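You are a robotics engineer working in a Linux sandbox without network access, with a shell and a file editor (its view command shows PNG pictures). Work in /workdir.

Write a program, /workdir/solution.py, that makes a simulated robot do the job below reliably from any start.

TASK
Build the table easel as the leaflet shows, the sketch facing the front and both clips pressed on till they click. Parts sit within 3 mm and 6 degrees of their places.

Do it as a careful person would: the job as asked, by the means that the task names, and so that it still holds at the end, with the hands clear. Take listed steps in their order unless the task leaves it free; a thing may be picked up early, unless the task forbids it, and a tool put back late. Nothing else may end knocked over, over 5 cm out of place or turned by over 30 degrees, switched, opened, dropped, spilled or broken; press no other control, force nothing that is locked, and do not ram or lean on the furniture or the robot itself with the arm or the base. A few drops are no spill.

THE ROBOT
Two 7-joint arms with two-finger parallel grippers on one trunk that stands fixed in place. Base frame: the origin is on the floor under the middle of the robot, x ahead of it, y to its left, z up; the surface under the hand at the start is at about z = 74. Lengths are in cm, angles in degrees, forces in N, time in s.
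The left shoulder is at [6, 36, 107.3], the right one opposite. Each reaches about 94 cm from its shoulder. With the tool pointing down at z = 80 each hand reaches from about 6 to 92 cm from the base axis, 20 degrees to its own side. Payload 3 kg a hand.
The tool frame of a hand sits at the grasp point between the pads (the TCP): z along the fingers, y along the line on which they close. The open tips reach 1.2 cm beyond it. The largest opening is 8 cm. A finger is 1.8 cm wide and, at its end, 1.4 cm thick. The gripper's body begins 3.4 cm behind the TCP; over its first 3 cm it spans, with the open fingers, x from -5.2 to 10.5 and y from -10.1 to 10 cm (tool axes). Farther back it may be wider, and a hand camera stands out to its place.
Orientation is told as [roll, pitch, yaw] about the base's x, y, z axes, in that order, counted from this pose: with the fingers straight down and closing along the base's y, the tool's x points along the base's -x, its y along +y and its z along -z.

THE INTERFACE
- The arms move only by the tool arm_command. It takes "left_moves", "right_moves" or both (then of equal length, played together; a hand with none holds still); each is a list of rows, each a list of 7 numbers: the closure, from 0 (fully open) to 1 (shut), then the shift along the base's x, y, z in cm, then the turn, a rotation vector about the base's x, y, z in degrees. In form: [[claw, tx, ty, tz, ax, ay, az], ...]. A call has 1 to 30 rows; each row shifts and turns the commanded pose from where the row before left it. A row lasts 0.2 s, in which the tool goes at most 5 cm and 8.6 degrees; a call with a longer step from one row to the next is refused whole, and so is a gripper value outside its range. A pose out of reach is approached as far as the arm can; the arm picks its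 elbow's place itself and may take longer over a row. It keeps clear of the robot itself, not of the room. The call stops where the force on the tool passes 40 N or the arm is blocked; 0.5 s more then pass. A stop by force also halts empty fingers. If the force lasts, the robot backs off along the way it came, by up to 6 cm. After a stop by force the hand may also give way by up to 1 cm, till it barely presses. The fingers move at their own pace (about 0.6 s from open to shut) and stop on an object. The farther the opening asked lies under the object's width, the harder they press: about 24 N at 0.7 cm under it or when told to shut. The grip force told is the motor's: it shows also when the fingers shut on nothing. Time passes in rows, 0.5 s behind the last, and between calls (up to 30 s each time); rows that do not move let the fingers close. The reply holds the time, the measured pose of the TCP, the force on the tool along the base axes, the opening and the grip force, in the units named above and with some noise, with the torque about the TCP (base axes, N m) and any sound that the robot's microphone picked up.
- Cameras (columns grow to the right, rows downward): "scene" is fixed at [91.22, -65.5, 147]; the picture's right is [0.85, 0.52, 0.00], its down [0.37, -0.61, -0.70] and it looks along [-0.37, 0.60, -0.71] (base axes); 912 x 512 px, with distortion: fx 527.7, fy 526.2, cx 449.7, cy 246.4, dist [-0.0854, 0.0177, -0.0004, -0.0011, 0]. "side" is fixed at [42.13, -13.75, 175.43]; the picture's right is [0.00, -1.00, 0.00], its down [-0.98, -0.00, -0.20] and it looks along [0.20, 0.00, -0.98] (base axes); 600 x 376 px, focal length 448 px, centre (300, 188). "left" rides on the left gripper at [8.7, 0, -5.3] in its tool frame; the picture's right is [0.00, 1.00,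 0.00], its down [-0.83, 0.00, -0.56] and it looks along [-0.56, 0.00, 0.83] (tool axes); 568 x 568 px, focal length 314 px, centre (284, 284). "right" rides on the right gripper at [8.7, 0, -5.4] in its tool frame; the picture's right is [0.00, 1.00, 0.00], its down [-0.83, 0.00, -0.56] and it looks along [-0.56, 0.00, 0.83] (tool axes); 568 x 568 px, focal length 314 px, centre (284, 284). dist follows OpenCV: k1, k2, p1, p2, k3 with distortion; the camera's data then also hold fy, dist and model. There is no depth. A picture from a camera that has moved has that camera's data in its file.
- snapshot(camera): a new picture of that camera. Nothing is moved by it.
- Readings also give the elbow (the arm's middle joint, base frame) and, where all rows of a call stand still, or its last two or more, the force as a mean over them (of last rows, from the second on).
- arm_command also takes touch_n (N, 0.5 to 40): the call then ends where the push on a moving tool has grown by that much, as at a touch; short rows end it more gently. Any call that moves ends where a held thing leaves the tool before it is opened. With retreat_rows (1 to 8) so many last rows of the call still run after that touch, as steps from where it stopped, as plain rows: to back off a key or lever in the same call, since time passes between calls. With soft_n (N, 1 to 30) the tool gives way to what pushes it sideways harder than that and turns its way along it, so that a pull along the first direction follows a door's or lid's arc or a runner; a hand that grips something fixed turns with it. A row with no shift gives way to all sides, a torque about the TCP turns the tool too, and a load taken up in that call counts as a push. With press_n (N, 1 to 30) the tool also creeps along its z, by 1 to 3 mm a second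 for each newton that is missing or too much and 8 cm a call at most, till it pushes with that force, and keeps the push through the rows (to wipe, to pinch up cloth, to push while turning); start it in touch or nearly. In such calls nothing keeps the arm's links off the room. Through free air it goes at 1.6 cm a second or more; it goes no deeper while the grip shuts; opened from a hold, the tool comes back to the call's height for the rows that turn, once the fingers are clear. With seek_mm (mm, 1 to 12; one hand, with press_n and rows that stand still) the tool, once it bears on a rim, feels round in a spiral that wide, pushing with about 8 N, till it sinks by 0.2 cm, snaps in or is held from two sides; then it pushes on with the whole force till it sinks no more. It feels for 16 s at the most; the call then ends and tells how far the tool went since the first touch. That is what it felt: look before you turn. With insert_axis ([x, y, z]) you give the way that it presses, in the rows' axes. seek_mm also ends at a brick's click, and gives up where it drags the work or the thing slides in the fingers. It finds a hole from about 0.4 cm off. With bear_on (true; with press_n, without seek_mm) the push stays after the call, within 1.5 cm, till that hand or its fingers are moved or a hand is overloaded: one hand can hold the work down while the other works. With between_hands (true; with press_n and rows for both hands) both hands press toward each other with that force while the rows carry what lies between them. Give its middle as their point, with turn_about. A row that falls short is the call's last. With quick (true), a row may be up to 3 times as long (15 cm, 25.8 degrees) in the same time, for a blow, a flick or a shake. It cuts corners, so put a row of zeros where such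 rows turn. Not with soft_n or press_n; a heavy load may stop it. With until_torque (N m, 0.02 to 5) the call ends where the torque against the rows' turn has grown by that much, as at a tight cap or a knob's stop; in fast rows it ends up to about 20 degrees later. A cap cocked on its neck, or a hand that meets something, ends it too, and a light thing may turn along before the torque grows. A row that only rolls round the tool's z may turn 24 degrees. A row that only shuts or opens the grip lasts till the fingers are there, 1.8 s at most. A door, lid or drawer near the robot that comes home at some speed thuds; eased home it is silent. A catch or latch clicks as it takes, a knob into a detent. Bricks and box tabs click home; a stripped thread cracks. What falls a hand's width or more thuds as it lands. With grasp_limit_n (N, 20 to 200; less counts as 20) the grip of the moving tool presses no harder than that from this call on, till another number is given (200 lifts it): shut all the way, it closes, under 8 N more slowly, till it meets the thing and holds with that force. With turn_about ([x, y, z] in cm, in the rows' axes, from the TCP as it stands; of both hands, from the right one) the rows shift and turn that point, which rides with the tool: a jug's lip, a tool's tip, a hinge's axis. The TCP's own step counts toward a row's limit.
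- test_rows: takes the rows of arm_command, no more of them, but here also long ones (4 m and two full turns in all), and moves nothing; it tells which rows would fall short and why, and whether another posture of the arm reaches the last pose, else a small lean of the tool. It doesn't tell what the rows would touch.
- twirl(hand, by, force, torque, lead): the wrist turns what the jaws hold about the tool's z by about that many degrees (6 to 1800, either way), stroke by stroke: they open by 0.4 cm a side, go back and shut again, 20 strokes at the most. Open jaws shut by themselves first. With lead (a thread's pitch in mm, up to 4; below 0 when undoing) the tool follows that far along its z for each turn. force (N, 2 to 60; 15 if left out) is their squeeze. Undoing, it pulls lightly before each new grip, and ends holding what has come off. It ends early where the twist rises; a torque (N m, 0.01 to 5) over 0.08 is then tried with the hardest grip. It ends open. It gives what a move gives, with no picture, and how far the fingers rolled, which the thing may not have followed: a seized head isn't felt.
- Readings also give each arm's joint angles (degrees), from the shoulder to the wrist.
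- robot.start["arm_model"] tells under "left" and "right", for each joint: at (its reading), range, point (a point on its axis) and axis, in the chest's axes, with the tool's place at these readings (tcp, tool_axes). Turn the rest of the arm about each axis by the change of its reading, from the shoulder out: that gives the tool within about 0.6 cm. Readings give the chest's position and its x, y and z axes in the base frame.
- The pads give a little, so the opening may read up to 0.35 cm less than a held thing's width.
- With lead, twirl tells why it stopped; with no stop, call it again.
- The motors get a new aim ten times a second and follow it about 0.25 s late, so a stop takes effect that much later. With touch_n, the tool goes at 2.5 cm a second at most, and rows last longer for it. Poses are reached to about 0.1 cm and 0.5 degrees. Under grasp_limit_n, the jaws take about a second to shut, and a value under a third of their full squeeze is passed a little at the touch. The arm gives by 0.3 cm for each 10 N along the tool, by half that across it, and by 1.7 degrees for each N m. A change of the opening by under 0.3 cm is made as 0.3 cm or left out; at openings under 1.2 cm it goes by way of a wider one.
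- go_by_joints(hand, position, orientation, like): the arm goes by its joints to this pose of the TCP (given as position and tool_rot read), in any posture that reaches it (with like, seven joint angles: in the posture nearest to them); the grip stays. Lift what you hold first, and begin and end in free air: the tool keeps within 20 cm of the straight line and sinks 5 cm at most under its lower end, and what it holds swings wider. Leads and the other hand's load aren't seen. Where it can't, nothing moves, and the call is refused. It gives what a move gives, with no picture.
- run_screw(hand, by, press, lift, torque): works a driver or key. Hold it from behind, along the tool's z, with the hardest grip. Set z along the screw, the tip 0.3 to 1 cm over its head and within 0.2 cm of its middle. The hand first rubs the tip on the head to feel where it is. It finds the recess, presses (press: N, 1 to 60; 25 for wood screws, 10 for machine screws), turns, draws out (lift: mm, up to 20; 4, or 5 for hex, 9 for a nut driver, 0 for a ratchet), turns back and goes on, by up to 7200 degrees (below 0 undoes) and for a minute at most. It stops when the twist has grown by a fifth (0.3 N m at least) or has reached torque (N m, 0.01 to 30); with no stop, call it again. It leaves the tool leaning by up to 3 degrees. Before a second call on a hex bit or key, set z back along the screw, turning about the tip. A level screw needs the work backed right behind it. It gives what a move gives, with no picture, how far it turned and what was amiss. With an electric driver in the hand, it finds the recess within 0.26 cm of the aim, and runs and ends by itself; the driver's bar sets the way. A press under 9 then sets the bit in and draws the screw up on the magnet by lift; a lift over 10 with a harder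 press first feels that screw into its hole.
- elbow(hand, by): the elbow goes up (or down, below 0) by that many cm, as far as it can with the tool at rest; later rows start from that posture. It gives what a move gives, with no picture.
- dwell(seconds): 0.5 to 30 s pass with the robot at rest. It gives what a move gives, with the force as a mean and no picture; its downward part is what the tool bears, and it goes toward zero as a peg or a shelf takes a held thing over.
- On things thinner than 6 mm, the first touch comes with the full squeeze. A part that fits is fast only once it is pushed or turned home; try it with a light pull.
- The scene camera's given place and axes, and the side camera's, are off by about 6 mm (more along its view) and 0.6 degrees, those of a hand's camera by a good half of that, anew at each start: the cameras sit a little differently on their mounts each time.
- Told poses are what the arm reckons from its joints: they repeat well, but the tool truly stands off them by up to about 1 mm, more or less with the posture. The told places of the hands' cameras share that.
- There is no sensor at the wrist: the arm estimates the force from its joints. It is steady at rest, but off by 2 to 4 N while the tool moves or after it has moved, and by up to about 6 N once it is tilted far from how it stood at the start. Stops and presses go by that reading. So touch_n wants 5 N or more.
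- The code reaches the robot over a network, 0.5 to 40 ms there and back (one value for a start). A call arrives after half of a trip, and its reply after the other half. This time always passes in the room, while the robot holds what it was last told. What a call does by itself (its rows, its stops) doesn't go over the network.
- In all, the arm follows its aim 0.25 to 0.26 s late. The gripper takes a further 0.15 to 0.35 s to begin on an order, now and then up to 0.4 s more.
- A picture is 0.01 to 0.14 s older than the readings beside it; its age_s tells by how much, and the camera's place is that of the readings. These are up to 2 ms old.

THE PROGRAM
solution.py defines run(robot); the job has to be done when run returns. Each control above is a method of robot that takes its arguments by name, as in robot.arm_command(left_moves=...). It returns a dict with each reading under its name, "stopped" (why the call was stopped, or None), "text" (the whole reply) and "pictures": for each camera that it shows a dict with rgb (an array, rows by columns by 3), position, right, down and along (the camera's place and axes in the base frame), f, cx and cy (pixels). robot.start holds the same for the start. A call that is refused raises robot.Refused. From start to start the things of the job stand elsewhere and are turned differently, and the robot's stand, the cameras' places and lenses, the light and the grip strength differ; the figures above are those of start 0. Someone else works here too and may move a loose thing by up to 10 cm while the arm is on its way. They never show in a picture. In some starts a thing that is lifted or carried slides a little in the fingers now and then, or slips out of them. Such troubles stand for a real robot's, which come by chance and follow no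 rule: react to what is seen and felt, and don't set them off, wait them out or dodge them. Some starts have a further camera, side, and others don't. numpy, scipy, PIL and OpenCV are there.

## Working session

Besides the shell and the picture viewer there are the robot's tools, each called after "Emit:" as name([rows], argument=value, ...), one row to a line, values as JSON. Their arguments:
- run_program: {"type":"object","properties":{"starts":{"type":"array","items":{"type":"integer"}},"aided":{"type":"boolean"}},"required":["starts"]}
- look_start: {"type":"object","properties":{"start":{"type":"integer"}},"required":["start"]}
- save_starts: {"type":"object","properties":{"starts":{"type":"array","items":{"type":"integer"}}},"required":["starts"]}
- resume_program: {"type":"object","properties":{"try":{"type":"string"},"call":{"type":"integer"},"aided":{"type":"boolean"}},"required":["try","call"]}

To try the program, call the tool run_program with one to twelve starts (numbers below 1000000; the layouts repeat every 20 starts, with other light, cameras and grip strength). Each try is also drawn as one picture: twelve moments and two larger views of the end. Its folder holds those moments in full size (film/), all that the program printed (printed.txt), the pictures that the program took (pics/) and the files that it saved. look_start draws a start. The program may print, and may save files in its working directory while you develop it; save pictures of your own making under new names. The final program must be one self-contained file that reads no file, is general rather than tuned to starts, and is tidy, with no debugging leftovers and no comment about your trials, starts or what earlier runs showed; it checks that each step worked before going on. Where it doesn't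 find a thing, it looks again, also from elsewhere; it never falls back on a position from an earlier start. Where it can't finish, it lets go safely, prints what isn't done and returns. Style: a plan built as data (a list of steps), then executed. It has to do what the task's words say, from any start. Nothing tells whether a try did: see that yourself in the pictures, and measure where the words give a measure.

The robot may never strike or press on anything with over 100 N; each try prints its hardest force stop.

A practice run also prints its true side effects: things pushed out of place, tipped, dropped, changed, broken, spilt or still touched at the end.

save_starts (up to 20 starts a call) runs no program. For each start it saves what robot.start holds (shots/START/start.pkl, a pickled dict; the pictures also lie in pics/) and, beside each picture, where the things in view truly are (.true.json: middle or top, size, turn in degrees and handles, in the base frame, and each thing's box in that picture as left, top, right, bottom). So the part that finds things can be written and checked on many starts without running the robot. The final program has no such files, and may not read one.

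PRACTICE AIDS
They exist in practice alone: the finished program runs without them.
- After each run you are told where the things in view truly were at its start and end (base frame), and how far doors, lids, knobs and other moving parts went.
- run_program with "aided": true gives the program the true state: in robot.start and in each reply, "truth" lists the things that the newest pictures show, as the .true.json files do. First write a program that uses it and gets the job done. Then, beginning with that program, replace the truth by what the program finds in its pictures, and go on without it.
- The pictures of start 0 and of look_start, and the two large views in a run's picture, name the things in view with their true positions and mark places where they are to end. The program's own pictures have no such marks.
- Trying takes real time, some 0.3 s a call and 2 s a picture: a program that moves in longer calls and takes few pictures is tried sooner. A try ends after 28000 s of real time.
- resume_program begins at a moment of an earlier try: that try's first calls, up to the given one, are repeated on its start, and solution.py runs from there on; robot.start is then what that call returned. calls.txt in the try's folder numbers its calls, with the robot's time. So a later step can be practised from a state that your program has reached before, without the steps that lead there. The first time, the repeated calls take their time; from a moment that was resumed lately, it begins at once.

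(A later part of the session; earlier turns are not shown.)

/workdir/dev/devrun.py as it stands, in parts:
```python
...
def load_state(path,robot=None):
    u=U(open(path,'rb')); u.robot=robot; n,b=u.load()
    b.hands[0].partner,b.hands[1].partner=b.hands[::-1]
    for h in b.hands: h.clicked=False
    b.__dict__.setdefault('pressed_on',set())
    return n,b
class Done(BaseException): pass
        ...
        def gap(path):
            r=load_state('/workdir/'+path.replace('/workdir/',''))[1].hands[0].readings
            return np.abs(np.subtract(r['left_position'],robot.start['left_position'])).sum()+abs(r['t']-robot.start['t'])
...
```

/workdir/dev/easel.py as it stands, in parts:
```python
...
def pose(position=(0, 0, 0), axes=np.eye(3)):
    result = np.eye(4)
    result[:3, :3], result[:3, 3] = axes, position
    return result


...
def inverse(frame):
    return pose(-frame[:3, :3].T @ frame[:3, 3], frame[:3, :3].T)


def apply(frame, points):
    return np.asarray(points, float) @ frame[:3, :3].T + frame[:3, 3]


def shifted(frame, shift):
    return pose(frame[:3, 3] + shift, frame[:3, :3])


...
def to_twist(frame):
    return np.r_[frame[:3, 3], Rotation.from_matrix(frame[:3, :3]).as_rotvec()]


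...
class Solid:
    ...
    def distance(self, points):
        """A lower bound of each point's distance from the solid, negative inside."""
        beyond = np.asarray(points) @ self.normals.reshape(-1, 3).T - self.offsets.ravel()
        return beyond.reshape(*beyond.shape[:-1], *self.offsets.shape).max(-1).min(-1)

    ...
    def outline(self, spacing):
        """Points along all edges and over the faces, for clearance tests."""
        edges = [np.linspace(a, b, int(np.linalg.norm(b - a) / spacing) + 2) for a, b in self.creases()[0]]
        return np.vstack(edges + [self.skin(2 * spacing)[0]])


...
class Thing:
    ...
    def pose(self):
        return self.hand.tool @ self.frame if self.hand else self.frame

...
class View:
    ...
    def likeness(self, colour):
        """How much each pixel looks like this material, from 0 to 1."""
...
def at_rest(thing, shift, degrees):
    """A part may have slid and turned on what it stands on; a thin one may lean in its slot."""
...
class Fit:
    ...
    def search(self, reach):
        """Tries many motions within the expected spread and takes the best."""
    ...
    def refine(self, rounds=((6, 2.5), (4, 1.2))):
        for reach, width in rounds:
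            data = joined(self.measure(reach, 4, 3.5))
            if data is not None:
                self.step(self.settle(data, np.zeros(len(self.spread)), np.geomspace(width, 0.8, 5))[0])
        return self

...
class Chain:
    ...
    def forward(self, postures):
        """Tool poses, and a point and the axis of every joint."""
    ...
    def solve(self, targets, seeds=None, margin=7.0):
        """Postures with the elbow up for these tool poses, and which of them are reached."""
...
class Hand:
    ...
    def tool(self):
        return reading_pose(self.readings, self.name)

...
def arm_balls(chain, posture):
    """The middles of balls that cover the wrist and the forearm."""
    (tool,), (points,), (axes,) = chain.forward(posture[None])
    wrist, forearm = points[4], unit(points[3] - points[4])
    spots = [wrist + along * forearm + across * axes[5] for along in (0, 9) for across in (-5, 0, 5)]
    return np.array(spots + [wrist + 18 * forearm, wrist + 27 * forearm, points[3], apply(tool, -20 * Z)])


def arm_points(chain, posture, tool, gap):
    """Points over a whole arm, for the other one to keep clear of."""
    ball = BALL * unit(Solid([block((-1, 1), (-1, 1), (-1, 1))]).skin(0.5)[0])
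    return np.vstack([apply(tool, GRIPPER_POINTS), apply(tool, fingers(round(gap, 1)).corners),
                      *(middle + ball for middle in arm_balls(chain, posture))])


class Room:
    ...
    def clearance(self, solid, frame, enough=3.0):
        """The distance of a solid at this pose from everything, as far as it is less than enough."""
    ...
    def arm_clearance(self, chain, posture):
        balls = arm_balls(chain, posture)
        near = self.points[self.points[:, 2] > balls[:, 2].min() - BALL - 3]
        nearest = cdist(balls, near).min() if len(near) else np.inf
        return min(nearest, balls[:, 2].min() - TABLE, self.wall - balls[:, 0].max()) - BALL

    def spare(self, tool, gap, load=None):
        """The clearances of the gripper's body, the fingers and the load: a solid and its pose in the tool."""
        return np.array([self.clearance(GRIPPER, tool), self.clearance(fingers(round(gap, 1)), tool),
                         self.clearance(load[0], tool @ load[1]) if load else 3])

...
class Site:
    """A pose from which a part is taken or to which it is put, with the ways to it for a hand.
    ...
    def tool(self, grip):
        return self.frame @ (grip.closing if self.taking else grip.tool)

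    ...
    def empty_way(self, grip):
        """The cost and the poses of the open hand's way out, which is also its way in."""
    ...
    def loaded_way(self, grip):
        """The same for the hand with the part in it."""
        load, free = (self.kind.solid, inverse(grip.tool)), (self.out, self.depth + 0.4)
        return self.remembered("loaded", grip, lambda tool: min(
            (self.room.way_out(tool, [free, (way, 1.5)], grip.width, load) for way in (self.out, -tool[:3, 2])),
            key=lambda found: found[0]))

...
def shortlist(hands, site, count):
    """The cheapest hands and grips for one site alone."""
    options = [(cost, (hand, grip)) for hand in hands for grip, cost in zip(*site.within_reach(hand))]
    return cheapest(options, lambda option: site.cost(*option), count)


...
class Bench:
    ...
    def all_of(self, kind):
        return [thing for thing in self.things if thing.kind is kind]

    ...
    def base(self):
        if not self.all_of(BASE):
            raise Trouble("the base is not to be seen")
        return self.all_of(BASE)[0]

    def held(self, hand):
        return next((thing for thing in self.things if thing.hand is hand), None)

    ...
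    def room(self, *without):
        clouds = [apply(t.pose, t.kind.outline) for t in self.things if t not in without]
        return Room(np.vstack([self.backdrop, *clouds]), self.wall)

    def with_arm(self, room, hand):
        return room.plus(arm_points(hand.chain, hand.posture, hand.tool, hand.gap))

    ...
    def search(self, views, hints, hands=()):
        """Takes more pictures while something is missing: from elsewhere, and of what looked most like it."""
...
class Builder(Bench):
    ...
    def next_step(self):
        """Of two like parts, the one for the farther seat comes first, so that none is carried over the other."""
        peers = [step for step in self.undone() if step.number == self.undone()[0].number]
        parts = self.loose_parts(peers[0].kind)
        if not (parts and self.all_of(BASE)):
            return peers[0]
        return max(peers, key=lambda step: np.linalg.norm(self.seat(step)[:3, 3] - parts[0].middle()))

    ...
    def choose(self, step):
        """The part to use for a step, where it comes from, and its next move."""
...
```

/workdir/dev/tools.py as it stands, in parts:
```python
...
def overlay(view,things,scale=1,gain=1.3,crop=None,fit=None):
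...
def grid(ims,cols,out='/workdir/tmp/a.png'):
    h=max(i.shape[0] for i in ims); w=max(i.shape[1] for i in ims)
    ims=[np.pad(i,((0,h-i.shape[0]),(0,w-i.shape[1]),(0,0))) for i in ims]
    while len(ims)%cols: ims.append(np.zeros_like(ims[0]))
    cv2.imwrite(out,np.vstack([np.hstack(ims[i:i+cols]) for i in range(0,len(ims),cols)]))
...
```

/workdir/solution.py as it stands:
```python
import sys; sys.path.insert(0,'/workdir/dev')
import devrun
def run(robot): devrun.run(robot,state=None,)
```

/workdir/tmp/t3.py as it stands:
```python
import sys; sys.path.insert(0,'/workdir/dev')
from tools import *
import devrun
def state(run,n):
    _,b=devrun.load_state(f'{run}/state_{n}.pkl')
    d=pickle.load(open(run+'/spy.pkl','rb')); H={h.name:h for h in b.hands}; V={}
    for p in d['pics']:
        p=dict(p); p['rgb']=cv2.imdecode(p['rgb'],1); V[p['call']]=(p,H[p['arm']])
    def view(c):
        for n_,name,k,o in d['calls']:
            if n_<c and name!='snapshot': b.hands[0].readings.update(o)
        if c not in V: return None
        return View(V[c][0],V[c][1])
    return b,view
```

```bash
cd /workdir; cat tmp/calls.py; python3 tmp/calls.py runs/034_start21 134 143 | cut -c1-260; python3 tmp/calls.py runs/034_start26 199 209 | cut -c1-260
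```

```text
import sys,pickle
d=pickle.load(open(sys.argv[1]+'/spy.pkl','rb'))
a,b=int(sys.argv[2]),int(sys.argv[3])
for n,name,k,o in d['calls']:
    if a<=n<=b and name!='snapshot':
        kk={x:(len(y) if isinstance(y,list) else y) for x,y in k.items()}
        print(n,name,kk)
        if len(sys.argv)>4: print(o['text']); print([x for x in o])
        else:
            h='left' if 'left_moves' in k else 'right'
            print('   ',o['t'],o[h+'_position'],o[h+'_tool_rot'],'F',o[h+'_wrist_force'],'T',o[h+'_torque'],'gap',o[h+'_finger_gap'],o[h+'_grip_force'],o['stopped'])
136 arm_command {'left_moves': 1}
    191.4 [61.13, 3.73, 78.36] [0.2, 0.2, -89.5] F [-2.1, -0.6, -0.4] T [-0.02, -0.2, 0.08] gap 1.85 0.0 None
137 arm_command {'left_moves': 4}
    192.7 [61.04, 3.82, 80.46] [-0.1, 0.6, -89.5] F [-1.6, 0.3, -2.4] T [-0.06, -0.21, -0.01] gap 1.85 0.0 None
138 arm_command {'left_moves': 4}
    194.0 [61.05, 3.66, 87.0] [0.1, 0.5, -89.5] F [-0.6, 0.8, -3.1] T [-0.23, -0.04, -0.04] gap 1.85 0.1 None
141 arm_command {'left_moves': 2}
    197.1 [61.05, 3.66, 86.99] [0.0, 0.5, -89.5] F [-0.7, 0.8, -3.1] T [-0.22, -0.05, -0.03] gap 1.85 0.1 None
142 arm_command {'right_moves': 2}
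    198.0 [33.38, 3.21, 92.44] [-0.1, -27.6, 0.8] F [0.0, 0.5, 2.9] T [-0.03, 0.17, -0.07] gap 7.99 0.1 None
143 arm_command {'left_moves': 2}
    201.1 [61.05, 3.66, 86.99] [0.0, 0.5, -89.5] F [-0.6, 0.9, -3.2] T [-0.24, -0.04, -0.03] gap 1.85 0.1 None
200 arm_command {'left_moves': 1}
    257.5 [56.45, 13.22, 88.78] [0.3, 7.6, -83.3] F [0.3, -1.6, -0.4] T [0.31, -0.27, -0.05] gap 1.87 0.1 None
201 arm_command {'left_moves': 4}
    258.8 [56.48, 13.0, 90.91] [0.3, 7.6, -83.3] F [-0.3, -1.2, -1.0] T [-0.01, -0.12, 0.08] gap 1.87 0.0 None
202 arm_command {'left_moves': 3}
    259.9 [56.51, 12.49, 94.48] [0.1, 7.9, -83.3] F [-0.7, -0.1, -0.2] T [0.08, -0.2, -0.11] gap 1.87 0.0 None
205 arm_command {'right_moves': 24}
    263.9 [42.7, 2.16, 104.79] [-53.6, -24.7, 56.5] F [-0.9, 1.0, 2.7] T [0.17, 0.15, -0.24] gap 8.0 0.1 None
206 arm_command {'left_moves': 2}
    264.8 [56.52, 12.48, 94.46] [0.1, 7.9, -83.3] F [0.8, -0.5, 0.3] T [0.13, 0.11, -0.14] gap 1.87 0.0 None
207 arm_command {'right_moves': 2}
    265.8 [42.69, 2.19, 104.78] [-53.6, -24.7, 56.5] F [-0.5, 1.1, 2.8] T [0.17, 0.19, -0.27] gap 8.0 0.0 None
208 arm_command {'right_moves': 20}
    266.5 [42.68, 2.19, 104.78] [-53.6, -24.7, 56.5] F [-0.7, 1.0, 2.7] T [0.17, 0.15, -0.25] gap 8.0 0.0 None
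209 arm_command {'right_moves': 20}
    269.0 [42.68, 2.19, 104.78] [-53.6, -24.7, 56.5] F [-0.8, 1.2, 2.7] T [0.15, 0.15, -0.26] gap 8.0 0.0 None
```

```bash
cd /workdir; python3 tmp/calls.py runs/034_start26 205 205 v | cut -c1-900;  python3 tmp/calls.py runs/034_start26 208 208 v | cut -c1-900; cat tmp/pics.py; cat tmp/u3.py
```

```text
205 arm_command {'right_moves': 24}
t: 263.9
left_position: [56.51, 12.48, 94.46]
left_tool_rot: [0.1, 7.9, -83.3]
left_wrist_force: [0.7, -0.5, 0.3]
left_torque: [0.13, 0.1, -0.14]
left_finger_gap: 1.87
left_grip_force: 0.1
left_joint angles: [5.0, 13.9, 22.3, 120.6, -15.2, 51.9, -46.5]
left_elbow: [20.71, 31.6, 136.09]
right_position: [42.7, 2.16, 104.79]
right_tool_rot: [-53.6, -24.7, 56.5]
right_wrist_force: [-0.9, 1.0, 2.7]
right_torque: [0.17, 0.15, -0.24]
right_finger_gap: 8.0
right_grip_force: 0.1
right_joint angles: [13.6, -4.6, 45.5, 135.0, -69.4, 56.8, 61.4]
right_elbow: [7.82, -29.51, 139.3]
right hand out of reach, approached as far as the arm can: row 4 (row 4: the arm would meet the other arm; short by 1.8 cm and 2.0 degrees)
right joints allow a turn about the tool's z of: [30.0, -20.0]
chest position: [-0.02, 0.03, 107.31]
chest axes: [[1.0, 0.0, 0.0001], [0.0, 1.0, 0.0], [-0.0001, 0.0, 1.0]]
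['stopped', 'text', 't', 'left_position', 'left_tool_rot', 'left_wrist_force', 'left_torque', 'left_finger_gap', 'left_grip_force', 'left_joint angles', 'left_elbow', 'right_position', 'right_tool_rot', 'right_wrist_force', 'right_torque', 'right_finger_gap', 'right_grip_force', 'right_joint angles', 'right_elbow', 'right hand out of reach, approached as far as the arm can', "right joints allow a turn about the tool's z of", 'chest position', 'chest axes']
208 arm_command {'right_moves': 20}
t: 266.5
left_position: [56.52, 12.48, 94.46]
left_tool_rot: [0.1, 7.9, -83.3]
left_wrist_force: [0.8, -0.5, 0.2]
left_torque: [0.14, 0.11, -0.14]
left_finger_gap: 1.87
left_grip_force: 0.2
left_joint angles: [5.0, 13.9, 22.3, 120.6, -15.2, 51.9, -46.5]
left_elbow: [20.71, 31.6, 136.09]
right_position: [42.68, 2.19, 104.78]
right_tool_rot: [-53.6, -24.7, 56.5]
right_wrist_force: [-0.7, 1.0, 2.7]
right_torque: [0.17, 0.15, -0.25]
right_finger_gap: 8.0
right_grip_force: 0.0
right_joint angles: [13.6, -4.5, 45.5, 135.0, -69.4, 56.8, 61.5]
right_elbow: [7.82, -29.51, 139.3]
right hand out of reach, approached as far as the arm can: row 1 (row 1: the arm would meet the other arm; short by 3.8 cm and 5.0 degrees)
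right joints allow a turn about the tool's z of: [30.0, -20.0]
chest position: [-0.01, 0.03, 107.31]
chest axes: [[1.0, 0.0, 0.0], [0.0, 1.0, 0.0], [0.0, 0.0, 1.0]]
['stopped', 'text', 't', 'left_position', 'left_tool_rot', 'left_wrist_force', 'left_torque', 'left_finger_gap', 'left_grip_force', 'left_joint angles', 'left_elbow', 'right_position', 'right_tool_rot', 'right_wrist_force', 'right_torque', 'right_finger_gap', 'right_grip_force', 'right_joint angles', 'right_elbow', 'right hand out of reach, approached as far as the arm can', "right joints allow a turn about the tool's z of", 'chest position', 'chest axes']
import sys; sys.path.insert(0,'/workdir/dev')
from tools import *
d=pickle.load(open(sys.argv[1]+'/spy.pkl','rb')); want=[int(a) for a in sys.argv[2].split(',')]
sc=float(sys.argv[3]) if len(sys.argv)>3 else 0.7
crop=[int(a) for a in sys.argv[4].split(',')] if len(sys.argv)>4 else None
ims=[]
class V: pass
for p in d['pics']:
    if p['call'] in want:
        v=V(); v.rgb=cv2.imdecode(p['rgb'],1)
        im=overlay(v,[],sc,crop=crop).copy(); cv2.putText(im,str(p['call']),(4,16),0,.6,(0,255,255),2); ims.append(im)
print([p['call'] for p in d['pics'] if min(want)-6<p['call']<max(want)+6])
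grid(ims,min(len(ims),max(1,int(1300/ims[0].shape[1]))))
import sys; sys.path.insert(0,'/workdir/dev')
from tools import *
ims=[]
class V: pass
for a in sys.argv[2:]:
    r,cs=a.split(':'); d=pickle.load(open('runs/'+r+'/spy.pkl','rb'))
    for p in d['pics']:
        if p['call'] in map(int,cs.split(',')):
            v=V(); v.rgb=cv2.imdecode(p['rgb'],1); im=overlay(v,[],float(sys.argv[1])).copy(); cv2.putText(im,str(p['call']),(4,16),0,.6,(0,255,255),2); ims.append(im)
grid(ims,min(len(ims),max(1,int(1300/ims[0].shape[1]))))
```

```bash
cd /workdir; cat > tmp/v2.py <<'E'
import sys,time; sys.path.insert(0,'/workdir/tmp')
from t3 import *
np.set_printoptions(precision=2,suppress=True,linewidth=150)
for run,n in (('runs/034_start20',356),('runs/034_start23',288),('runs/034_start22',238)):
    b,view=state(run,n)
    t=b.all_of(BOARD)[0]; h=b.all_of(HOLDER)[0]
    print(run,to_twist(inverse(h.pose)@t.pose))
    step=b.next_step(); room=b.room(t); src=Site(BOARD,t.pose,room,taking=True)
    seat=b.seat(step); out=b.base.pose[:3,:3]@step.out
    tg=Site(BOARD,seat,room,out,step.rims[0].height+.5)
    print(' src',[(round(c,1),h.name,g.tool[:3,3]) for c,(h,g) in shortlist(b.hands,src,2)])
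    print(' tg',[(round(c,1),h.name,g.tool[:3,3]) for c,(h,g) in shortlist(b.hands,tg,2)])
    for nm,f in (('seat',seat),('src',t.pose)):
      print(' ',nm,room.clearance(BOARD.solid,f),[(o.kind.name,round(BOARD.solid.distance(apply(inverse(f)@o.pose,o.kind.outline)).min(),2)) for o in b.things if o is not t and BOARD.solid.distance(apply(inverse(f)@o.pose,o.kind.outline)).min()<.3])
E
python3 tmp/v2.py; grep -h "board" runs/034_start23/log.txt | head -8 | cut -c1-150
```

```text
runs/034_start20 [ 0.    4.07  0.45 -0.    0.   -0.  ]
 src []
 tg [(np.float64(0.3), 'right', array([ 0. ,  0. , 13.3])), (np.float64(0.4), 'right', array([ 0. ,  0. , 13.3]))]
  seat -0.08135558226801293 [('side', np.float64(-0.08)), ('side', np.float64(-0.08)), ('ledge', np.float64(0.08))]
  src -0.2994311163951863 [('holder', np.float64(-0.05))]
runs/034_start23 [ 0.    4.08  0.46 -0.    0.   -0.  ]
 src []
 tg [(np.float64(0.3), 'left', array([ 0. ,  0. , 13.3])), (np.float64(0.3), 'left', array([ 0. ,  0. , 13.3]))]
  seat -0.049858953622116065 [('side', np.float64(-0.05)), ('side', np.float64(-0.04)), ('ledge', np.float64(0.09))]
  src -0.26547298591070784 [('holder', np.float64(-0.05))]
runs/034_start22 [-0.02  4.08  0.42  0.   -0.   -0.  ]
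 src [(np.float64(0.1), 'right', array([ 0. ,  0. , 13.3])), (np.float64(0.3), 'right', array([ 0. ,  0. , 13.3]))]
 tg [(np.float64(0.3), 'left', array([ 0. ,  0. , 13.3])), (np.float64(0.3), 'left', array([ 0. ,  0. , 13.3]))]
  seat -0.052340148059566605 [('side', np.float64(-0.05)), ('side', np.float64(-0.02)), ('ledge', np.float64(0.08))]
  src -0.08404325968643889 [('holder', np.float64(-0.08))]
20 23s seeking board 3 False 0.68
20 23s found board 0.68 [81.49 -29.47 82.23] [0 0.01 1]
268 387s ==== board
268 387s PRINT Looking again, because no grip leads from where the board is to its seat.
268 387s TROUBLE no grip leads from where the board is to its seat
288 428s ==== board
288 428s PRINT Looking again, because no grip leads from where the board is to its seat.
288 428s TROUBLE no grip leads from where the board is to its seat
```

```bash
cd /workdir; cat dev/tools.py | head -60; cat > tmp/v3.py <<'E'
import sys,time,glob; sys.path.insert(0,'/workdir/tmp')
from t3 import *
ims=[]
for run in sorted(glob.glob('runs/'+sys.argv[1]+'_start*')):
    _,b=devrun.load_state(sorted(glob.glob(run+'/state_*.pkl'),key=lambda p:int(p.split('_')[-1][:-4]))[0])
    im=np.full((100*3,135*3,3),255,np.uint8)
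    P=lambda p:(int((64-p[1])*3),int((117-p[0])*3))
    for p in b.bare[::3]: cv2.circle(im,P(p),1,(200,230,200),-1)
    for p in b.backdrop: cv2.circle(im,P(p),1,(0,0,255),-1)
    for t in b.things:
        for p in apply(t.pose,t.kind.outline[::3]): cv2.circle(im,P(p),0,(90,40,0),-1)
    cv2.line(im,P((b.wall,64)),P((b.wall,-70)),(0,0,0)); cv2.putText(im,run[-7:],(4,290),0,.5,(0,0,0))
    ims.append(im)
grid(ims,3)
E
python3 tmp/v3.py 034
```

```text
import sys,pickle; sys.path.insert(0,'/workdir/dev')
from easel import *
import easel
class FakeHand:
    def __init__(s,n):
        s.name=n; s.told_mount=pose((8.66,0,-5.37 if n=='left' else -5.41),np.c_[Y,unit(np.array([-.8268,0,-.5625])),unit(np.array([-.5625,0,.8268]))]); s.mount=s.told_mount.copy()
KINDS={'easel base':BASE,'easel side':SIDE,'cross rail':RAIL,'pencil ledge':LEDGE,'drawing board':BOARD,'stump cup':CUP,'board clip':CLIP,'slotted rack':RACK,'board holder':HOLDER}
def truth_things(tr):
    out=[]
    for t in tr:
        if t['name'] in KINDS:
            k=KINDS[t['name']]; R=turn(Z,t['yaw'])@turn(X,t['tilt'])
            out.append(Thing(k,pose(np.array(t['centre'])-R@k.solid.middle,R)))
    return out
def overlay(view,things,scale=1,gain=1.3,crop=None,fit=None):
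    im=np.clip(255*(view.rgb/255.)**(1/gain),0,255).astype(np.uint8)[:,:,::-1]
    im=cv2.resize(im,None,fx=scale,fy=scale,interpolation=cv2.INTER_CUBIC)
    f=fit or Fit([view],{t:loose(t,1,1) for t in things},things) if things else None
    for t in things:
        pts,px,n,e=f.samples(view,t,3.5)
        for p in px:
            q=((p+.5)*scale-.5).round().astype(int); im[q[1],q[0]]=(255,255,0)
            if scale>=2: im[q[1]:q[1]+2,q[0]:q[0]+2]=(255,255,0)
    if crop is not None: im=im[int(crop[1]*scale):int(crop[3]*scale),int(crop[0]*scale):int(crop[2]*scale)]
    return cv2.rotate(im,cv2.ROTATE_180)
def grid(ims,cols,out='/workdir/tmp/a.png'):
    h=max(i.shape[0] for i in ims); w=max(i.shape[1] for i in ims)
    ims=[np.pad(i,((0,h-i.shape[0]),(0,w-i.shape[1]),(0,0))) for i in ims]
    while len(ims)%cols: ims.append(np.zeros_like(ims[0]))
    cv2.imwrite(out,np.vstack([np.hstack(ims[i:i+cols]) for i in range(0,len(ims),cols)]))
def tw(T): t=to_twist(T); return np.r_[t[:3],np.degrees(t[3:])].round(3)
def yaw_of(T): return round(float(np.degrees(np.arctan2(T[1,0],T[0,0]))),2)
np.set_printoptions(suppress=True,linewidth=200)
def load_spy(path):
    d=pickle.load(open(path+'/spy.pkl','rb')); H={n:FakeHand(n) for n in('left','right')}
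    for n in H:
        if len(d['start_pics'])>1: H[n].told_mount=inverse(reading_pose(d['start'],n))@camera_pose(d['start_pics'][n]); H[n].mount=H[n].told_mount.copy()
    V=[]
    for p in d['pics']:
        p=dict(p); p['rgb']=cv2.imdecode(p['rgb'],1); v=View(p,H[p['arm']],p['gap']); v.tag=p['tag']; v.truth=p['truth']; V.append(v)
    return d,H,V
def all_truth(s):
    import json,glob
    out={}
    for f in sorted(glob.glob(f'/workdir/shots/{s}/pics/*.true.json')):
        j=json.load(open(f)); j=j['things'] if isinstance(j,dict) and 'things' in j else j
        for t in j: out[(t['name'],tuple(t['centre']))]=t
    return list(out.values())
```

View /workdir/tmp/a.png

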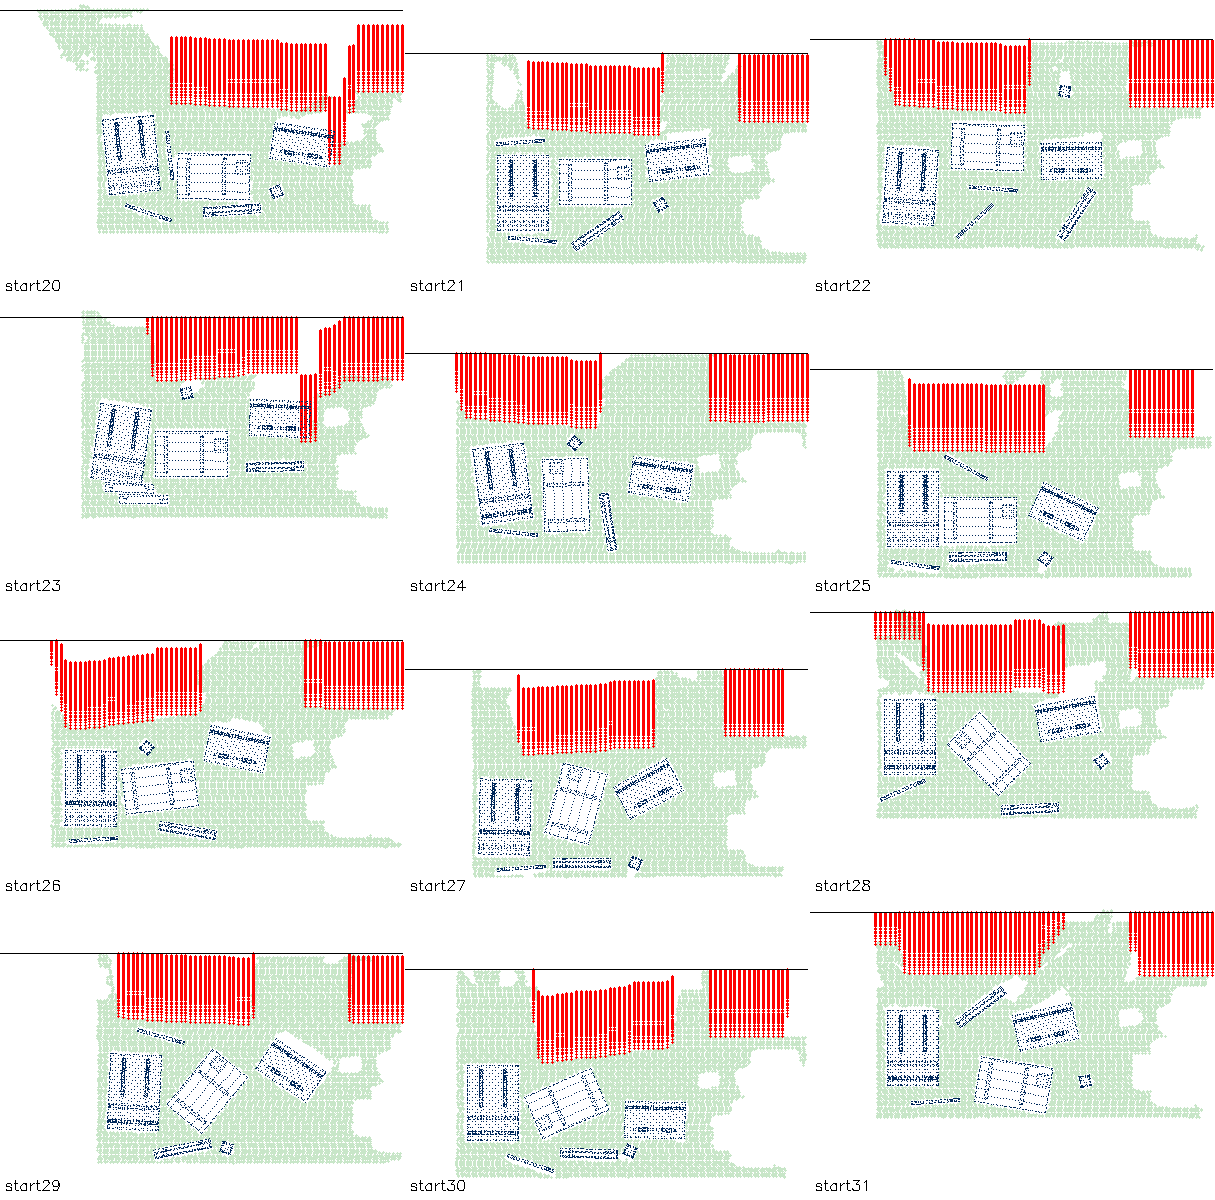

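```bash
cd /workdir; show(){ awk -v a=$2 -v b=$3 '$1+0>=a && $1+0<=b' runs/034_start$1/log.txt | cut -c1-${4:-190}; echo; }; show 25 252 291 | grep -v "seeking"; show 27 367 426 | grep -v "seated\|measure"; show 30 372 383 | grep -v measure
```

```text
255 378s down -0.35 False [0.32 0.06] [[0.01 -0.04] [-0.08 0]] [0.9 -1.1 -0.7]
256 378s measure si 0.00/0 si 0.73/94 ra 0.78/58 ra 0.00/0 ba 0.76/119
256 378s measure si 0.00/0 si 0.76/94 ra 0.78/58 ra 0.00/0 ba 0.76/119 le 0.77/166
256 378s at [0.25 0.11] [[0 -0.06] [-0.07 0.01]] 0.06
258 381s home 0 [0.15 0.08] [[0.05 0.07] [-0.02 0.05]] [-0.2 -0.7 1.2] (-0.03 0)
259 381s measure si 0.00/0 si 0.78/97 ra 0.78/58 ra 0.00/0 ba 0.74/136
259 381s measure si 0.00/0 si 0.77/96 ra 0.78/58 ra 0.00/0 ba 0.74/135 le 0.76/166
259 381s at [0.14 0.1] [[0 0.07] [-0.07 0.05]] 0.07
263 385s measure si 0.00/0 si 0.89/123 ra 0.99/135 ra 1.00/37 ba 0.84/236
263 385s refit ledge 0.82 (0.96 226) [0.2 0.04 -0.36] [3.5 1.48 0.13]
263 385s released 0.96 [0.13 0.17 -0.2 3.83 1.77 -0.16]
263 385s PRINT Looking again, because the part is not in its seat.
263 385s TROUBLE the part is not in its seat
290 430s reconsider ledge 0.83 0.83
290 430s measure si 0.93/517 si 0.87/555 ra 0.93/632 ra 0.92/817 ba 0.88/1576 [0.04 0.04 0.02]
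290 430s   seated left side [0 -0.06 -0.02 0.02 0.03 0.2]
290 430s   seated right side [0.03 0 -0.02 -0.07 0.04 0.14]
290 430s   seated low rail [0.01 -0.01 -0.02 -0.04 0 0.26]
290 430s   seated top rail [-0.02 -0.01 0 0.29 0.05 0.26]
290 430s ==== ledge
290 430s PRINT Looking again, because no grip leads from where the ledge is to its seat.
290 430s TROUBLE no grip leads from where the ledge is to its seat

367 468s released 0.99 [0.03 -0.04 0.02 -1.41 -1.06 0.1]
367 468s ==== cup
367 468s way cup put in left [0 -1.68 5.2] 0.25 14.64 [58.76 7.49 74.89] None
370 482s relocate cup 0.94 0.93 190 (0.93 [0.89 0.94 0.95]) [0.18 0.06 -0.01] [-0.01 -0.09 -0.33]
373 486s relocate cup 0.94 0.72 153 (0.8 [0.87 0.88 0.52]) [0.01 0.03 0.01] [0.05 -0.05 0.06]
375 488s gripped 0.2 41 [-1.4 -1.5 -1.9]
379 494s at [24.7] [[-0.13 0.02]] 0
379 494s PRINT Looking again, because there is no room for the hand at the seat.
379 494s TROUBLE there is no room for the hand at the seat
391 515s ==== cup
391 515s way cup set down left [0.05 -1.68 5.16] 0.25 13.73 [63.6 38 74] None
400 539s relocate cup 0.77 0.72 160 (0.72 [0.66 0.81 0.57]) [0.06 -0.06 -0.06] [0.06 0.01 0.05]
400 539s ==== cup
400 539s way cup put in left [1.1 0 6] 3.6 36.9 [58.85 7.56 74.75] None
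403 552s relocate cup 0.97 0.76 92 (0.82 [0.58 0.93 0.56]) [-0.2 -0.02 0.02] [0.02 -0.01 -0.27]
406 555s relocate cup 0.95 0.93 160 (0.93 [0.85 0.96 0.89]) [0.02 -0.02 0.04] [-0.05 -0.01 -0.17]
408 558s gripped 3.54 40.9 [-0.4 -0.9 -1.6]
412 566s at [7.44] [[0.02 1.9]] 0
412 566s PRINT Looking again, because there is no room for the hand at the seat.
412 566s TROUBLE there is no room for the hand at the seat
423 584s ==== cup
423 584s way cup put in left [1.09 -0.01 5.95] 3.6 36.99 [58.84 7.52 74.8] None
426 593s at [7.48] [[0.13 1.85]] 0
426 593s PRINT Looking again, because there is no room for the hand at the seat.
426 593s TROUBLE there is no room for the hand at the seat

372 542s released 0.96 [-0.02 0.05 0.01 0.99 -0.36 -0.2]
372 542s ==== cup
372 542s way cup put in left [-1.1 0 4.6] 3.6 22.56 [42.67 17.29 74.77] None
375 556s relocate cup 0.98 1 102 (1 [1 1 1]) [-0.09 0.02 -0.04] [-0.01 -0.04 0.21]
378 559s relocate cup 0.99 0.94 101 (0.94 [0.95 0.95 0.89]) [0.04 -0.01 0.02] [0.05 -0.03 0.59]
380 562s gripped 3.59 33.1 [3.2 -2.2 1.1]
382 564s PRINT Looking again, because there is no clear way for the left hand.
382 564s TROUBLE there is no clear way for the left hand
```

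View /workdir/start0/pics/000_scene.png

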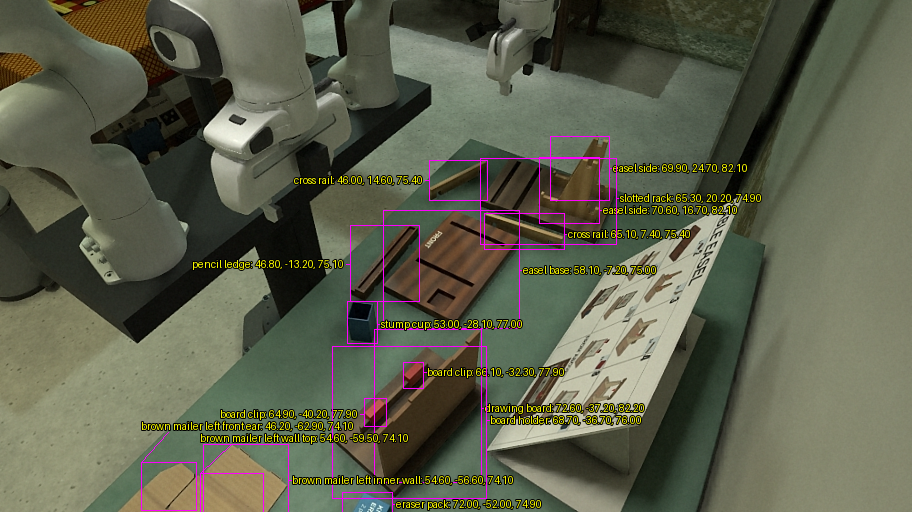

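```bash
cd /workdir; cat > tmp/diag.py <<'E'
import sys,time; sys.path.insert(0,'/workdir/tmp')
from t3 import *
np.set_printoptions(precision=2,suppress=True,linewidth=150)
def who(b,hand,solid,frame,thing=None):
    named=[('backdrop',b.backdrop),('arm',arm_points(hand.partner.chain,hand.partner.posture,hand.partner.tool,hand.partner.gap))]+[(t.kind.name,apply(t.pose,t.kind.outline)) for t in b.things if t is not thing]
    return min((round(solid.distance(apply(inverse(frame),p)).min(),2),n) for n,p in named)
def route(b,hand,goal,heights=(0,104,112,120,128)):
    t=b.held(hand); room=b.with_arm(b.room(t),hand.partner); load=t and (t.kind.solid,t.frame); chain=hand.chain; start=hand.tool
    (last,),(reached,)=chain.solve([goal],margin=2); print('goal',goal[:3,3],last,reached,'from',start[:3,3],hand.posture)
    print(' ends',room.spare(start,hand.gap,load),room.arm_clearance(chain,hand.posture),room.spare(goal,hand.gap,load),room.arm_clearance(chain,last))
    for height in heights:
        raised = [shifted(end, Z * max(height - end[2, 3], 0)) for end in (start, goal)]
        sol=chain.solve(raised, [hand.posture, last],margin=2)
        corners = [hand.posture, *sol[0], last]
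        postures = np.vstack([np.linspace(a, b_, int(np.abs(b_ - a).max() / 2) + 2)[1:] for a, b_ in zip(corners, corners[1:])])
        tools = chain.forward(postures)[0]
        sp=np.array([[*room.spare(x,hand.gap,load),room.arm_clearance(chain,p)] for x,p in zip(tools,postures)])
        print(' ',height,sol[1],sp.min(0),sp.argmin(0),len(sp),who(b,hand,GRIPPER,tools[sp[:,0].argmin()],t))
E
cat > tmp/v4.py <<'E'
from diag import *
b,view=state('runs/034_start21',140); h=b.hands[1]
route(b,h,pose((36,-56,113),TOOL_DOWN)); print(arm_balls(h.chain,h.posture), h.partner.readings['left_elbow'])
b,view=state('runs/034_start27',423); step=b.next_step(); t,src,m=b.choose(step); 
print(m.hand.chain.solve([m.site.tool(m.grip)]))
for g in src.grips:
    tool=m.site.tool(g); print(m.site.room.spare(tool,m.site.gap(g)),who(b,m.hand,GRIPPER,tool,t),m.site.empty_way(g)[0],m.site.loaded_way(g)[0])
    ps=m.hand.chain.solve([tool,*m.site.empty_way(g)[1],*m.site.loaded_way(g)[1]]); print([m.site.room.arm_clearance(m.hand.chain,p) for p in ps[0]],ps)
E
cd tmp; sed -i "1i import sys; sys.path.insert(0,'/workdir/tmp')" v4.py; cd ..; python3 tmp/v4.py
```

```text
goal [ 36. -56. 113.] [-33.72 -35.84  -0.01 143.87   0.    71.97 -33.7 ] True from [33.38  3.21 92.44] [  4.2  -0.6  53.  146.5 -53.1  28.2 102.9]
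 ends [3. 3. 3.] 6.342662469066649 [3. 3. 3.] 49.971190647367244
  0 [ True  True] [0.27 3.   3.   2.13] [20  0  0 21] 80 (np.float64(0.27), 'arm')
  104 [ True  True] [-1.22  1.18  3.    6.46] [22 21  0 22] 72 (np.float64(-1.22), 'arm')
  112 [ True  True] [-0.48  0.77  3.    5.37] [25 22  0 11] 71 (np.float64(-0.48), 'arm')
  120 [ True  True] [-0.6   0.7   3.    3.84] [16 14  0 10] 76 (np.float64(-0.6), 'arm')
  128 [ True  True] [-2.61 -0.37  3.    2.32] [12 13  0 10] 81 (np.float64(-2.61), 'arm')
[[ 29.94  -4.29 113.91]
 [ 25.63  -5.47 111.65]
 [ 21.33  -6.64 109.4 ]
 [ 26.39  -9.7  120.16]
 [ 22.09 -10.88 117.91]
 [ 17.78 -12.06 115.65]
 [ 18.54 -16.29 124.16]
 [ 14.99 -21.71 130.42]
 [ 10.16 -29.09 138.94]
 [ 24.09   3.1  110.12]] [26.39, 25.2, 130.39]
(array([[   8.33,   34.68,   13.1 ,  114.57,   49.96,   39.97, -127.62]]), array([ True]))
[0.82 0.13 3.  ] (np.float64(0.82), 'side') 0.9045245922624863 0.3053485731717494
[np.float64(3.9722862694112475), np.float64(9.778571684378978), np.float64(5.669430926366189), np.float64(8.64997307470805)] (array([[   8.33,   34.68,   13.1 ,  114.57,   49.96,   39.97, -127.62],
       [   6.82,   28.12,   10.15,  116.31,   47.6 ,   46.22, -126.21],
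       [   9.17,   31.84,   12.03,  115.4 ,   49.73,   41.75, -126.24],
       [   8.34,   28.58,   10.63,  116.26,   48.47,   44.86, -125.49]]), array([ True,  True,  True,  True]))
[0.84 0.15 3.  ] (np.float64(0.84), 'backdrop') 0.8020615025735315 0.3109563288703053
[np.float64(4.050348956847751), np.float64(9.686246275045857), np.float64(5.7450649291961575), np.float64(8.725671174128975)] (array([[   8.39,   34.68,   12.95,  114.43,   49.74,   40.41, -127.48],
       [   6.83,   28.2 ,   10.05,  116.08,   47.35,   46.66, -126.07],
       [   9.21,   31.86,   11.91,  115.25,   49.51,   42.18, -126.11],
       [   8.36,   28.63,   10.52,  116.07,   48.24,   45.29, -125.37]]), array([ True,  True,  True,  True]))
```

```bash
cd /workdir; cat dev/spy.py; python3 - <<'E'
import pickle
d=pickle.load(open('/workdir/runs/034_start26/spy.pkl','rb'))
rows=[k for n,name,k,o in d['calls'] if n==205][0]['right_moves']
open('/workdir/solution.py','w').write(f'''import time
rows={rows}
def run(robot):
    t=time.time(); r=robot.test_rows(right_moves=rows); print(time.time()-t,{{k:v for k,v in r.items()}})
    t=time.time(); r=robot.test_rows(right_moves=[[0,0,-4,0,0,0,0]]*6); print(time.time()-t,{{k:v for k,v in r.items()}})
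    t=time.time(); r=robot.test_rows(right_moves=[[0,0,-24,0,0,0,0],[0,0,-24,20,0,0,0]]); print(time.time()-t,{{k:v for k,v in r.items()}})
    t=time.time(); r=robot.test_rows(right_moves=[[0,0,-24,0,0,0,0],[0,120,-24,20,0,0,0]]); print(time.time()-t,{{k:v for k,v in r.items()}})
''')
E
sed -n 203,206p runs/034_start26/calls.txt | cut -c1-150
```

```text
"""Development only: wraps the robot, logs calls and keeps pictures."""
import pickle, numpy as np, time, cv2
class Spy:
    def __init__(s,robot,quiet=False):
        s._r=robot; s.start=robot.start; s.Refused=robot.Refused; s.log=[]; s.n=0; s.last=dict(robot.start); s.tag=''; s.quiet=quiet; s.calls=[]
    def __getattr__(s,name):
        f=getattr(s._r,name)
        def g(**k):
            s.n+=1
            o=f(**k)
            if name=='snapshot':
                p=dict(o['pictures'][k['camera']]); p['rgb']=cv2.imencode('.png',np.asarray(p['rgb']))[1]
                a=k['camera']; p.update(arm=a,tag=f'{s.n} {s.tag}',truth=o.get('truth'),gap=s.last.get(a+'_finger_gap'),call=s.n); s.log.append(p)
            else:
                s.last.update(o)
            s.calls.append((s.n,name,k,{a:b for a,b in o.items() if a!='pictures'}))
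            return o
        return g
    def save(s):
        pickle.dump(dict(start={k:v for k,v in s.start.items() if k!='pictures'},start_pics={h:{k:v for k,v in s.start['pictures'][h].items() if k!='rgb'} for h in s.start['pictures']},pics=s.log,calls=s.calls),open('spy.pkl','wb'))
203 259.9 s snapshot
204 260.0 s snapshot
205 263.9 s arm_command
206 264.8 s arm_command
```

Emit:
resume_program(try="034_start26", call=204)

```text
start 26: the program ran to its end; ended at 260 s after 4 calls; force stops 0; side effects: none; picture: runs/035_start26/film.png
truly, at the start (base frame, cm): easel base middle [54.5, 10.6, 75.0], turned -83.0 degrees; easel side middle [59.1, 37.6, 82.1], turned -90.0 degrees; easel side middle [59.1, 29.6, 82.1], turned -90.0 degrees; cross rail middle [49.1, 33.7, 76.2], turned -90.0 degrees; cross rail middle [37.1, 32.5, 75.4], turned -87.0 degrees; pencil ledge middle [40.2, 1.3, 75.1], turned -100.0 degrees; drawing board middle [71.3, -15.9, 82.2], turned -102.0 degrees; stump cup middle [67.7, 15.0, 77.0], turned 48.0 degrees; board clip middle [65.0, -10.6, 77.9], turned -102.0 degrees; board clip middle [63.4, -18.4, 77.9], turned -102.0 degrees; board holder middle [67.4, -15.1, 76.0], turned -102.0 degrees; slotted rack middle [54.1, 33.6, 74.9], turned -90.0 degrees; eraser pack middle [67.0, -37.0, 74.9], turned -83.0 degrees; easel leaflet middle [86.4, 20.4, 87.3], turned -82.0 degrees
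truly, at the end (base frame, cm): easel base middle [54.5, 10.6, 75.0], turned -83.0 degrees; easel side middle [53.5, 19.1, 82.3], turned -83.0 degrees; easel side middle [54.9, 7.1, 82.3], turned -83.0 degrees; cross rail middle [59.0, 13.6, 78.0], turned -83.0 degrees; cross rail middle [56.4, 13.3, 88.4], turned -83.0 degrees; pencil ledge middle [40.2, 1.3, 75.1], turned -100.0 degrees; drawing board middle [71.3, -15.9, 82.2], turned -102.0 degrees; stump cup middle [67.7, 15.0, 77.0], turned 48.0 degrees; board clip middle [65.0, -10.6, 77.9], turned -102.0 degrees; board clip middle [63.4, -18.4, 77.9], turned -102.0 degrees; slotted rack middle [54.1, 33.6, 74.9], turned -90.0 degrees; easel leaflet middle [86.4, 20.4, 87.3], turned -82.0 degrees; board holder middle [67.4, -15.1, 76.0], turned -102.0 degrees
truly, parts that move: brown mailer left inner wall turns from 90 (shut) to 0 (open) degrees: 0 at the start, 0 to 0 on the way, 0 at the end; brown mailer left wall top turns from 90 (shut) to 0 (open) degrees: 0 at the start, 0 to 0 on the way, 0 at the end; brown mailer left outer wall turns from 90 (shut) to 0 (open) degrees: -0 at the start, -0 to -0 on the way, -0 at the end; brown mailer left front ear turns from 90 (shut) to 0 (open) degrees: -0 at the start, -0 to -0 on the way, -0 at the end; brown mailer left back ear turns from 90 (shut) to 0 (open) degrees: 0 at the start, 0 to 0 on the way, 0 at the end; brown mailer front wall turns from 90 (shut) to 0 (open) degrees: 0 at the start, 0 to 0 on the way, 0 at the end
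0.7059214115142822 {'stopped': None, 'text': 'right hand would fall short: row 4, 5 (row 4: the arm would meet the other arm; short by 1.8 cm and 2.0 degrees; another posture of the arm reaches the last pose)', 'right hand would fall short': 'row 4, 5 (row 4: the arm would meet the other arm; short by 1.8 cm and 2.0 degrees; another posture of the arm reaches the last pose)', 'pictures': {}}
0.4983525276184082 {'stopped': None, 'text': 'every row is in reach', 'every row is in reach': '', 'pictures': {}}
0.7019703388214111 {'stopped': None, 'text': 'right hand would fall short: row 2 (row 2: joint 4 at its end (1 is at the shoulder); short by 30.2 cm and 0.0 degrees; no clear posture reaches the last pose from here; it does with the tool turned by [-4.0, -12.0, -8.0] degrees about the base axes)', 'right hand would fall short': 'row 2 (row 2: joint 4 at its end (1 is at the shoulder); short by 30.2 cm and 0.0 degrees; no clear posture reaches the last pose from here; it does with the tool turned by [-4.0, -12.0, -8.0] degrees about the base axes)', 'pictures': {}}
1.2812273502349854 {'stopped': None, 'text': 'right hand would fall short: row 2 (row 2: the arm is stretched; short by 55.9 cm and 0.0 degrees; no clear posture reaches the last pose from here)', 'right hand would fall short': 'row 2 (row 2: the arm is stretched; short by 55.9 cm and 0.0 degrees; no clear posture reaches the last pose from here)', 'pictures': {}}
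```

```bash
cd /workdir; python3 - <<'E'
import glob,re,collections,numpy as np
for pat in ('02[78]','034'):
    q=collections.defaultdict(list); m=[]; rel=[]
    for f in glob.glob(f'runs/{pat}_start*/log.txt'):
        for l in open(f):
            w=l.split()
            if len(w)>4 and w[2]=='found' and int(w[0])<25: q[w[3]].append(float(w[4]))
            if len(w)>4 and w[2]=='measure':
                s=[(float(a),int(b)) for k,a,b in re.findall(r'(\w\w) ([\d.]+)/(\d+)',l)]
                m.append(sum(a*b for a,b in s)/max(1,sum(b for a,b in s)))
            if len(w)>4 and w[2]=='released': rel.append(float(w[3]))
    print(pat,{k:(min(v),round(np.mean(v),2)) for k,v in q.items()}); print(np.percentile(m,[0,1,5,50]).round(2),np.sort(rel)[:6])
rows=[]
for f in sorted(glob.glob('runs/034_start*/log.txt')):
    for l in open(f):
        x=re.match(r'(\d+) \S+ relocate (\w+) ([\d.]+) ([\d.]+) (\d+) \(([\d.]+)',l)
        if x and (float(x[4])<.66 or float(x[3])<.55): rows.append((f[14:16],)+x.groups())
print(rows)
E
```

```text
02[78] {'base': (0.91, np.float64(0.94)), 'rack': (0.68, np.float64(0.77)), 'holder': (0.76, np.float64(0.85)), 'side': (0.78, np.float64(0.85)), 'board': (0.59, np.float64(0.75)), 'clip': (0.77, np.float64(0.85)), 'ledge': (0.7, np.float64(0.79)), 'rail': (0.77, np.float64(0.89)), 'cup': (0.68, np.float64(0.78))}
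[0.57 0.68 0.75 0.86] [0.71 0.8  0.81 0.81 0.82 0.83]
034 {'base': (0.91, np.float64(0.93)), 'rack': (0.65, np.float64(0.78)), 'holder': (0.78, np.float64(0.85)), 'side': (0.66, np.float64(0.85)), 'board': (0.58, np.float64(0.74)), 'clip': (0.75, np.float64(0.85)), 'ledge': (0.66, np.float64(0.78)), 'rail': (0.76, np.float64(0.89)), 'cup': (0.7, np.float64(0.79))}
[0.52 0.62 0.71 0.86] [0.66 0.72 0.74 0.76 0.79 0.82]
[('20', '27', 'side', '0.95', '0.51', '236', '0.8'), ('20', '94', 'side', '0.92', '0.59', '240', '0.8'), ('20', '263', 'ledge', '0', '0', '366', '0'), ('22', '244', 'board', '0.37', '0.37', '192', '0.76'), ('22', '278', 'board', '0.35', '0.38', '191', '0.78'), ('22', '312', 'board', '0.55', '0.39', '191', '0.78'), ('22', '346', 'board', '0.38', '0.36', '204', '0.75'), ('22', '380', 'board', '0.44', '0.43', '211', '0.8'), ('22', '414', 'board', '0.47', '0.4', '206', '0.79'), ('22', '448', 'board', '0.54', '0.35', '199', '0.76'), ('22', '482', 'board', '0.56', '0.47', '188', '0.81'), ('22', '516', 'board', '0.64', '0.38', '202', '0.78'), ('22', '550', 'board', '0.43', '0.38', '194', '0.78'), ('22', '584', 'board', '0.57', '0.44', '197', '0.81'), ('22', '618', 'board', '0.71', '0.35', '199', '0.76'), ('27', '236', 'board', '0.47', '0.73', '262', '0.89'), ('28', '196', 'ledge', '0.28', '0.26', '224', '0.31'), ('28', '275', 'board', '0.53', '0.9', '270', '0.9'), ('28', '278', 'board', '0.42', '0.58', '254', '0.86'), ('29', '237', 'board', '0.92', '0.6', '245', '0.84'), ('30', '196', 'ledge', '0.45', '0.63', '82', '0.63'), ('31', '280', 'clip', '0.81', '0.56', '109', '0.56')]
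```

```bash
cd /workdir; cat > tmp/v5.py <<'E'
import sys; sys.path.insert(0,'/workdir/tmp')
from diag import *
ims=[]
for run,n,cs in (('runs/034_start22',238,(241,244)),('runs/034_start28',271,(278,))):
    b,view=state(run,n); t=b.all_of(BOARD)[0]
    for c in cs:
        v=view(c); f=Fit([v],{t:at_rest(t,.5,3)},b.things).search(20).refine()
        ims.append(overlay(v,[t],.72,fit=f))
        L=np.dstack([v.likeness(k) for k in ('paper','pale wood','brown wood')]); ims.append(cv2.rotate(cv2.resize((L*255).astype(np.uint8),None,fx=.72,fy=.72),cv2.ROTATE_180))
grid(ims[0::2]+ims[1::2],3)
E
python3 tmp/v5.py
```

```text
(no output)
```

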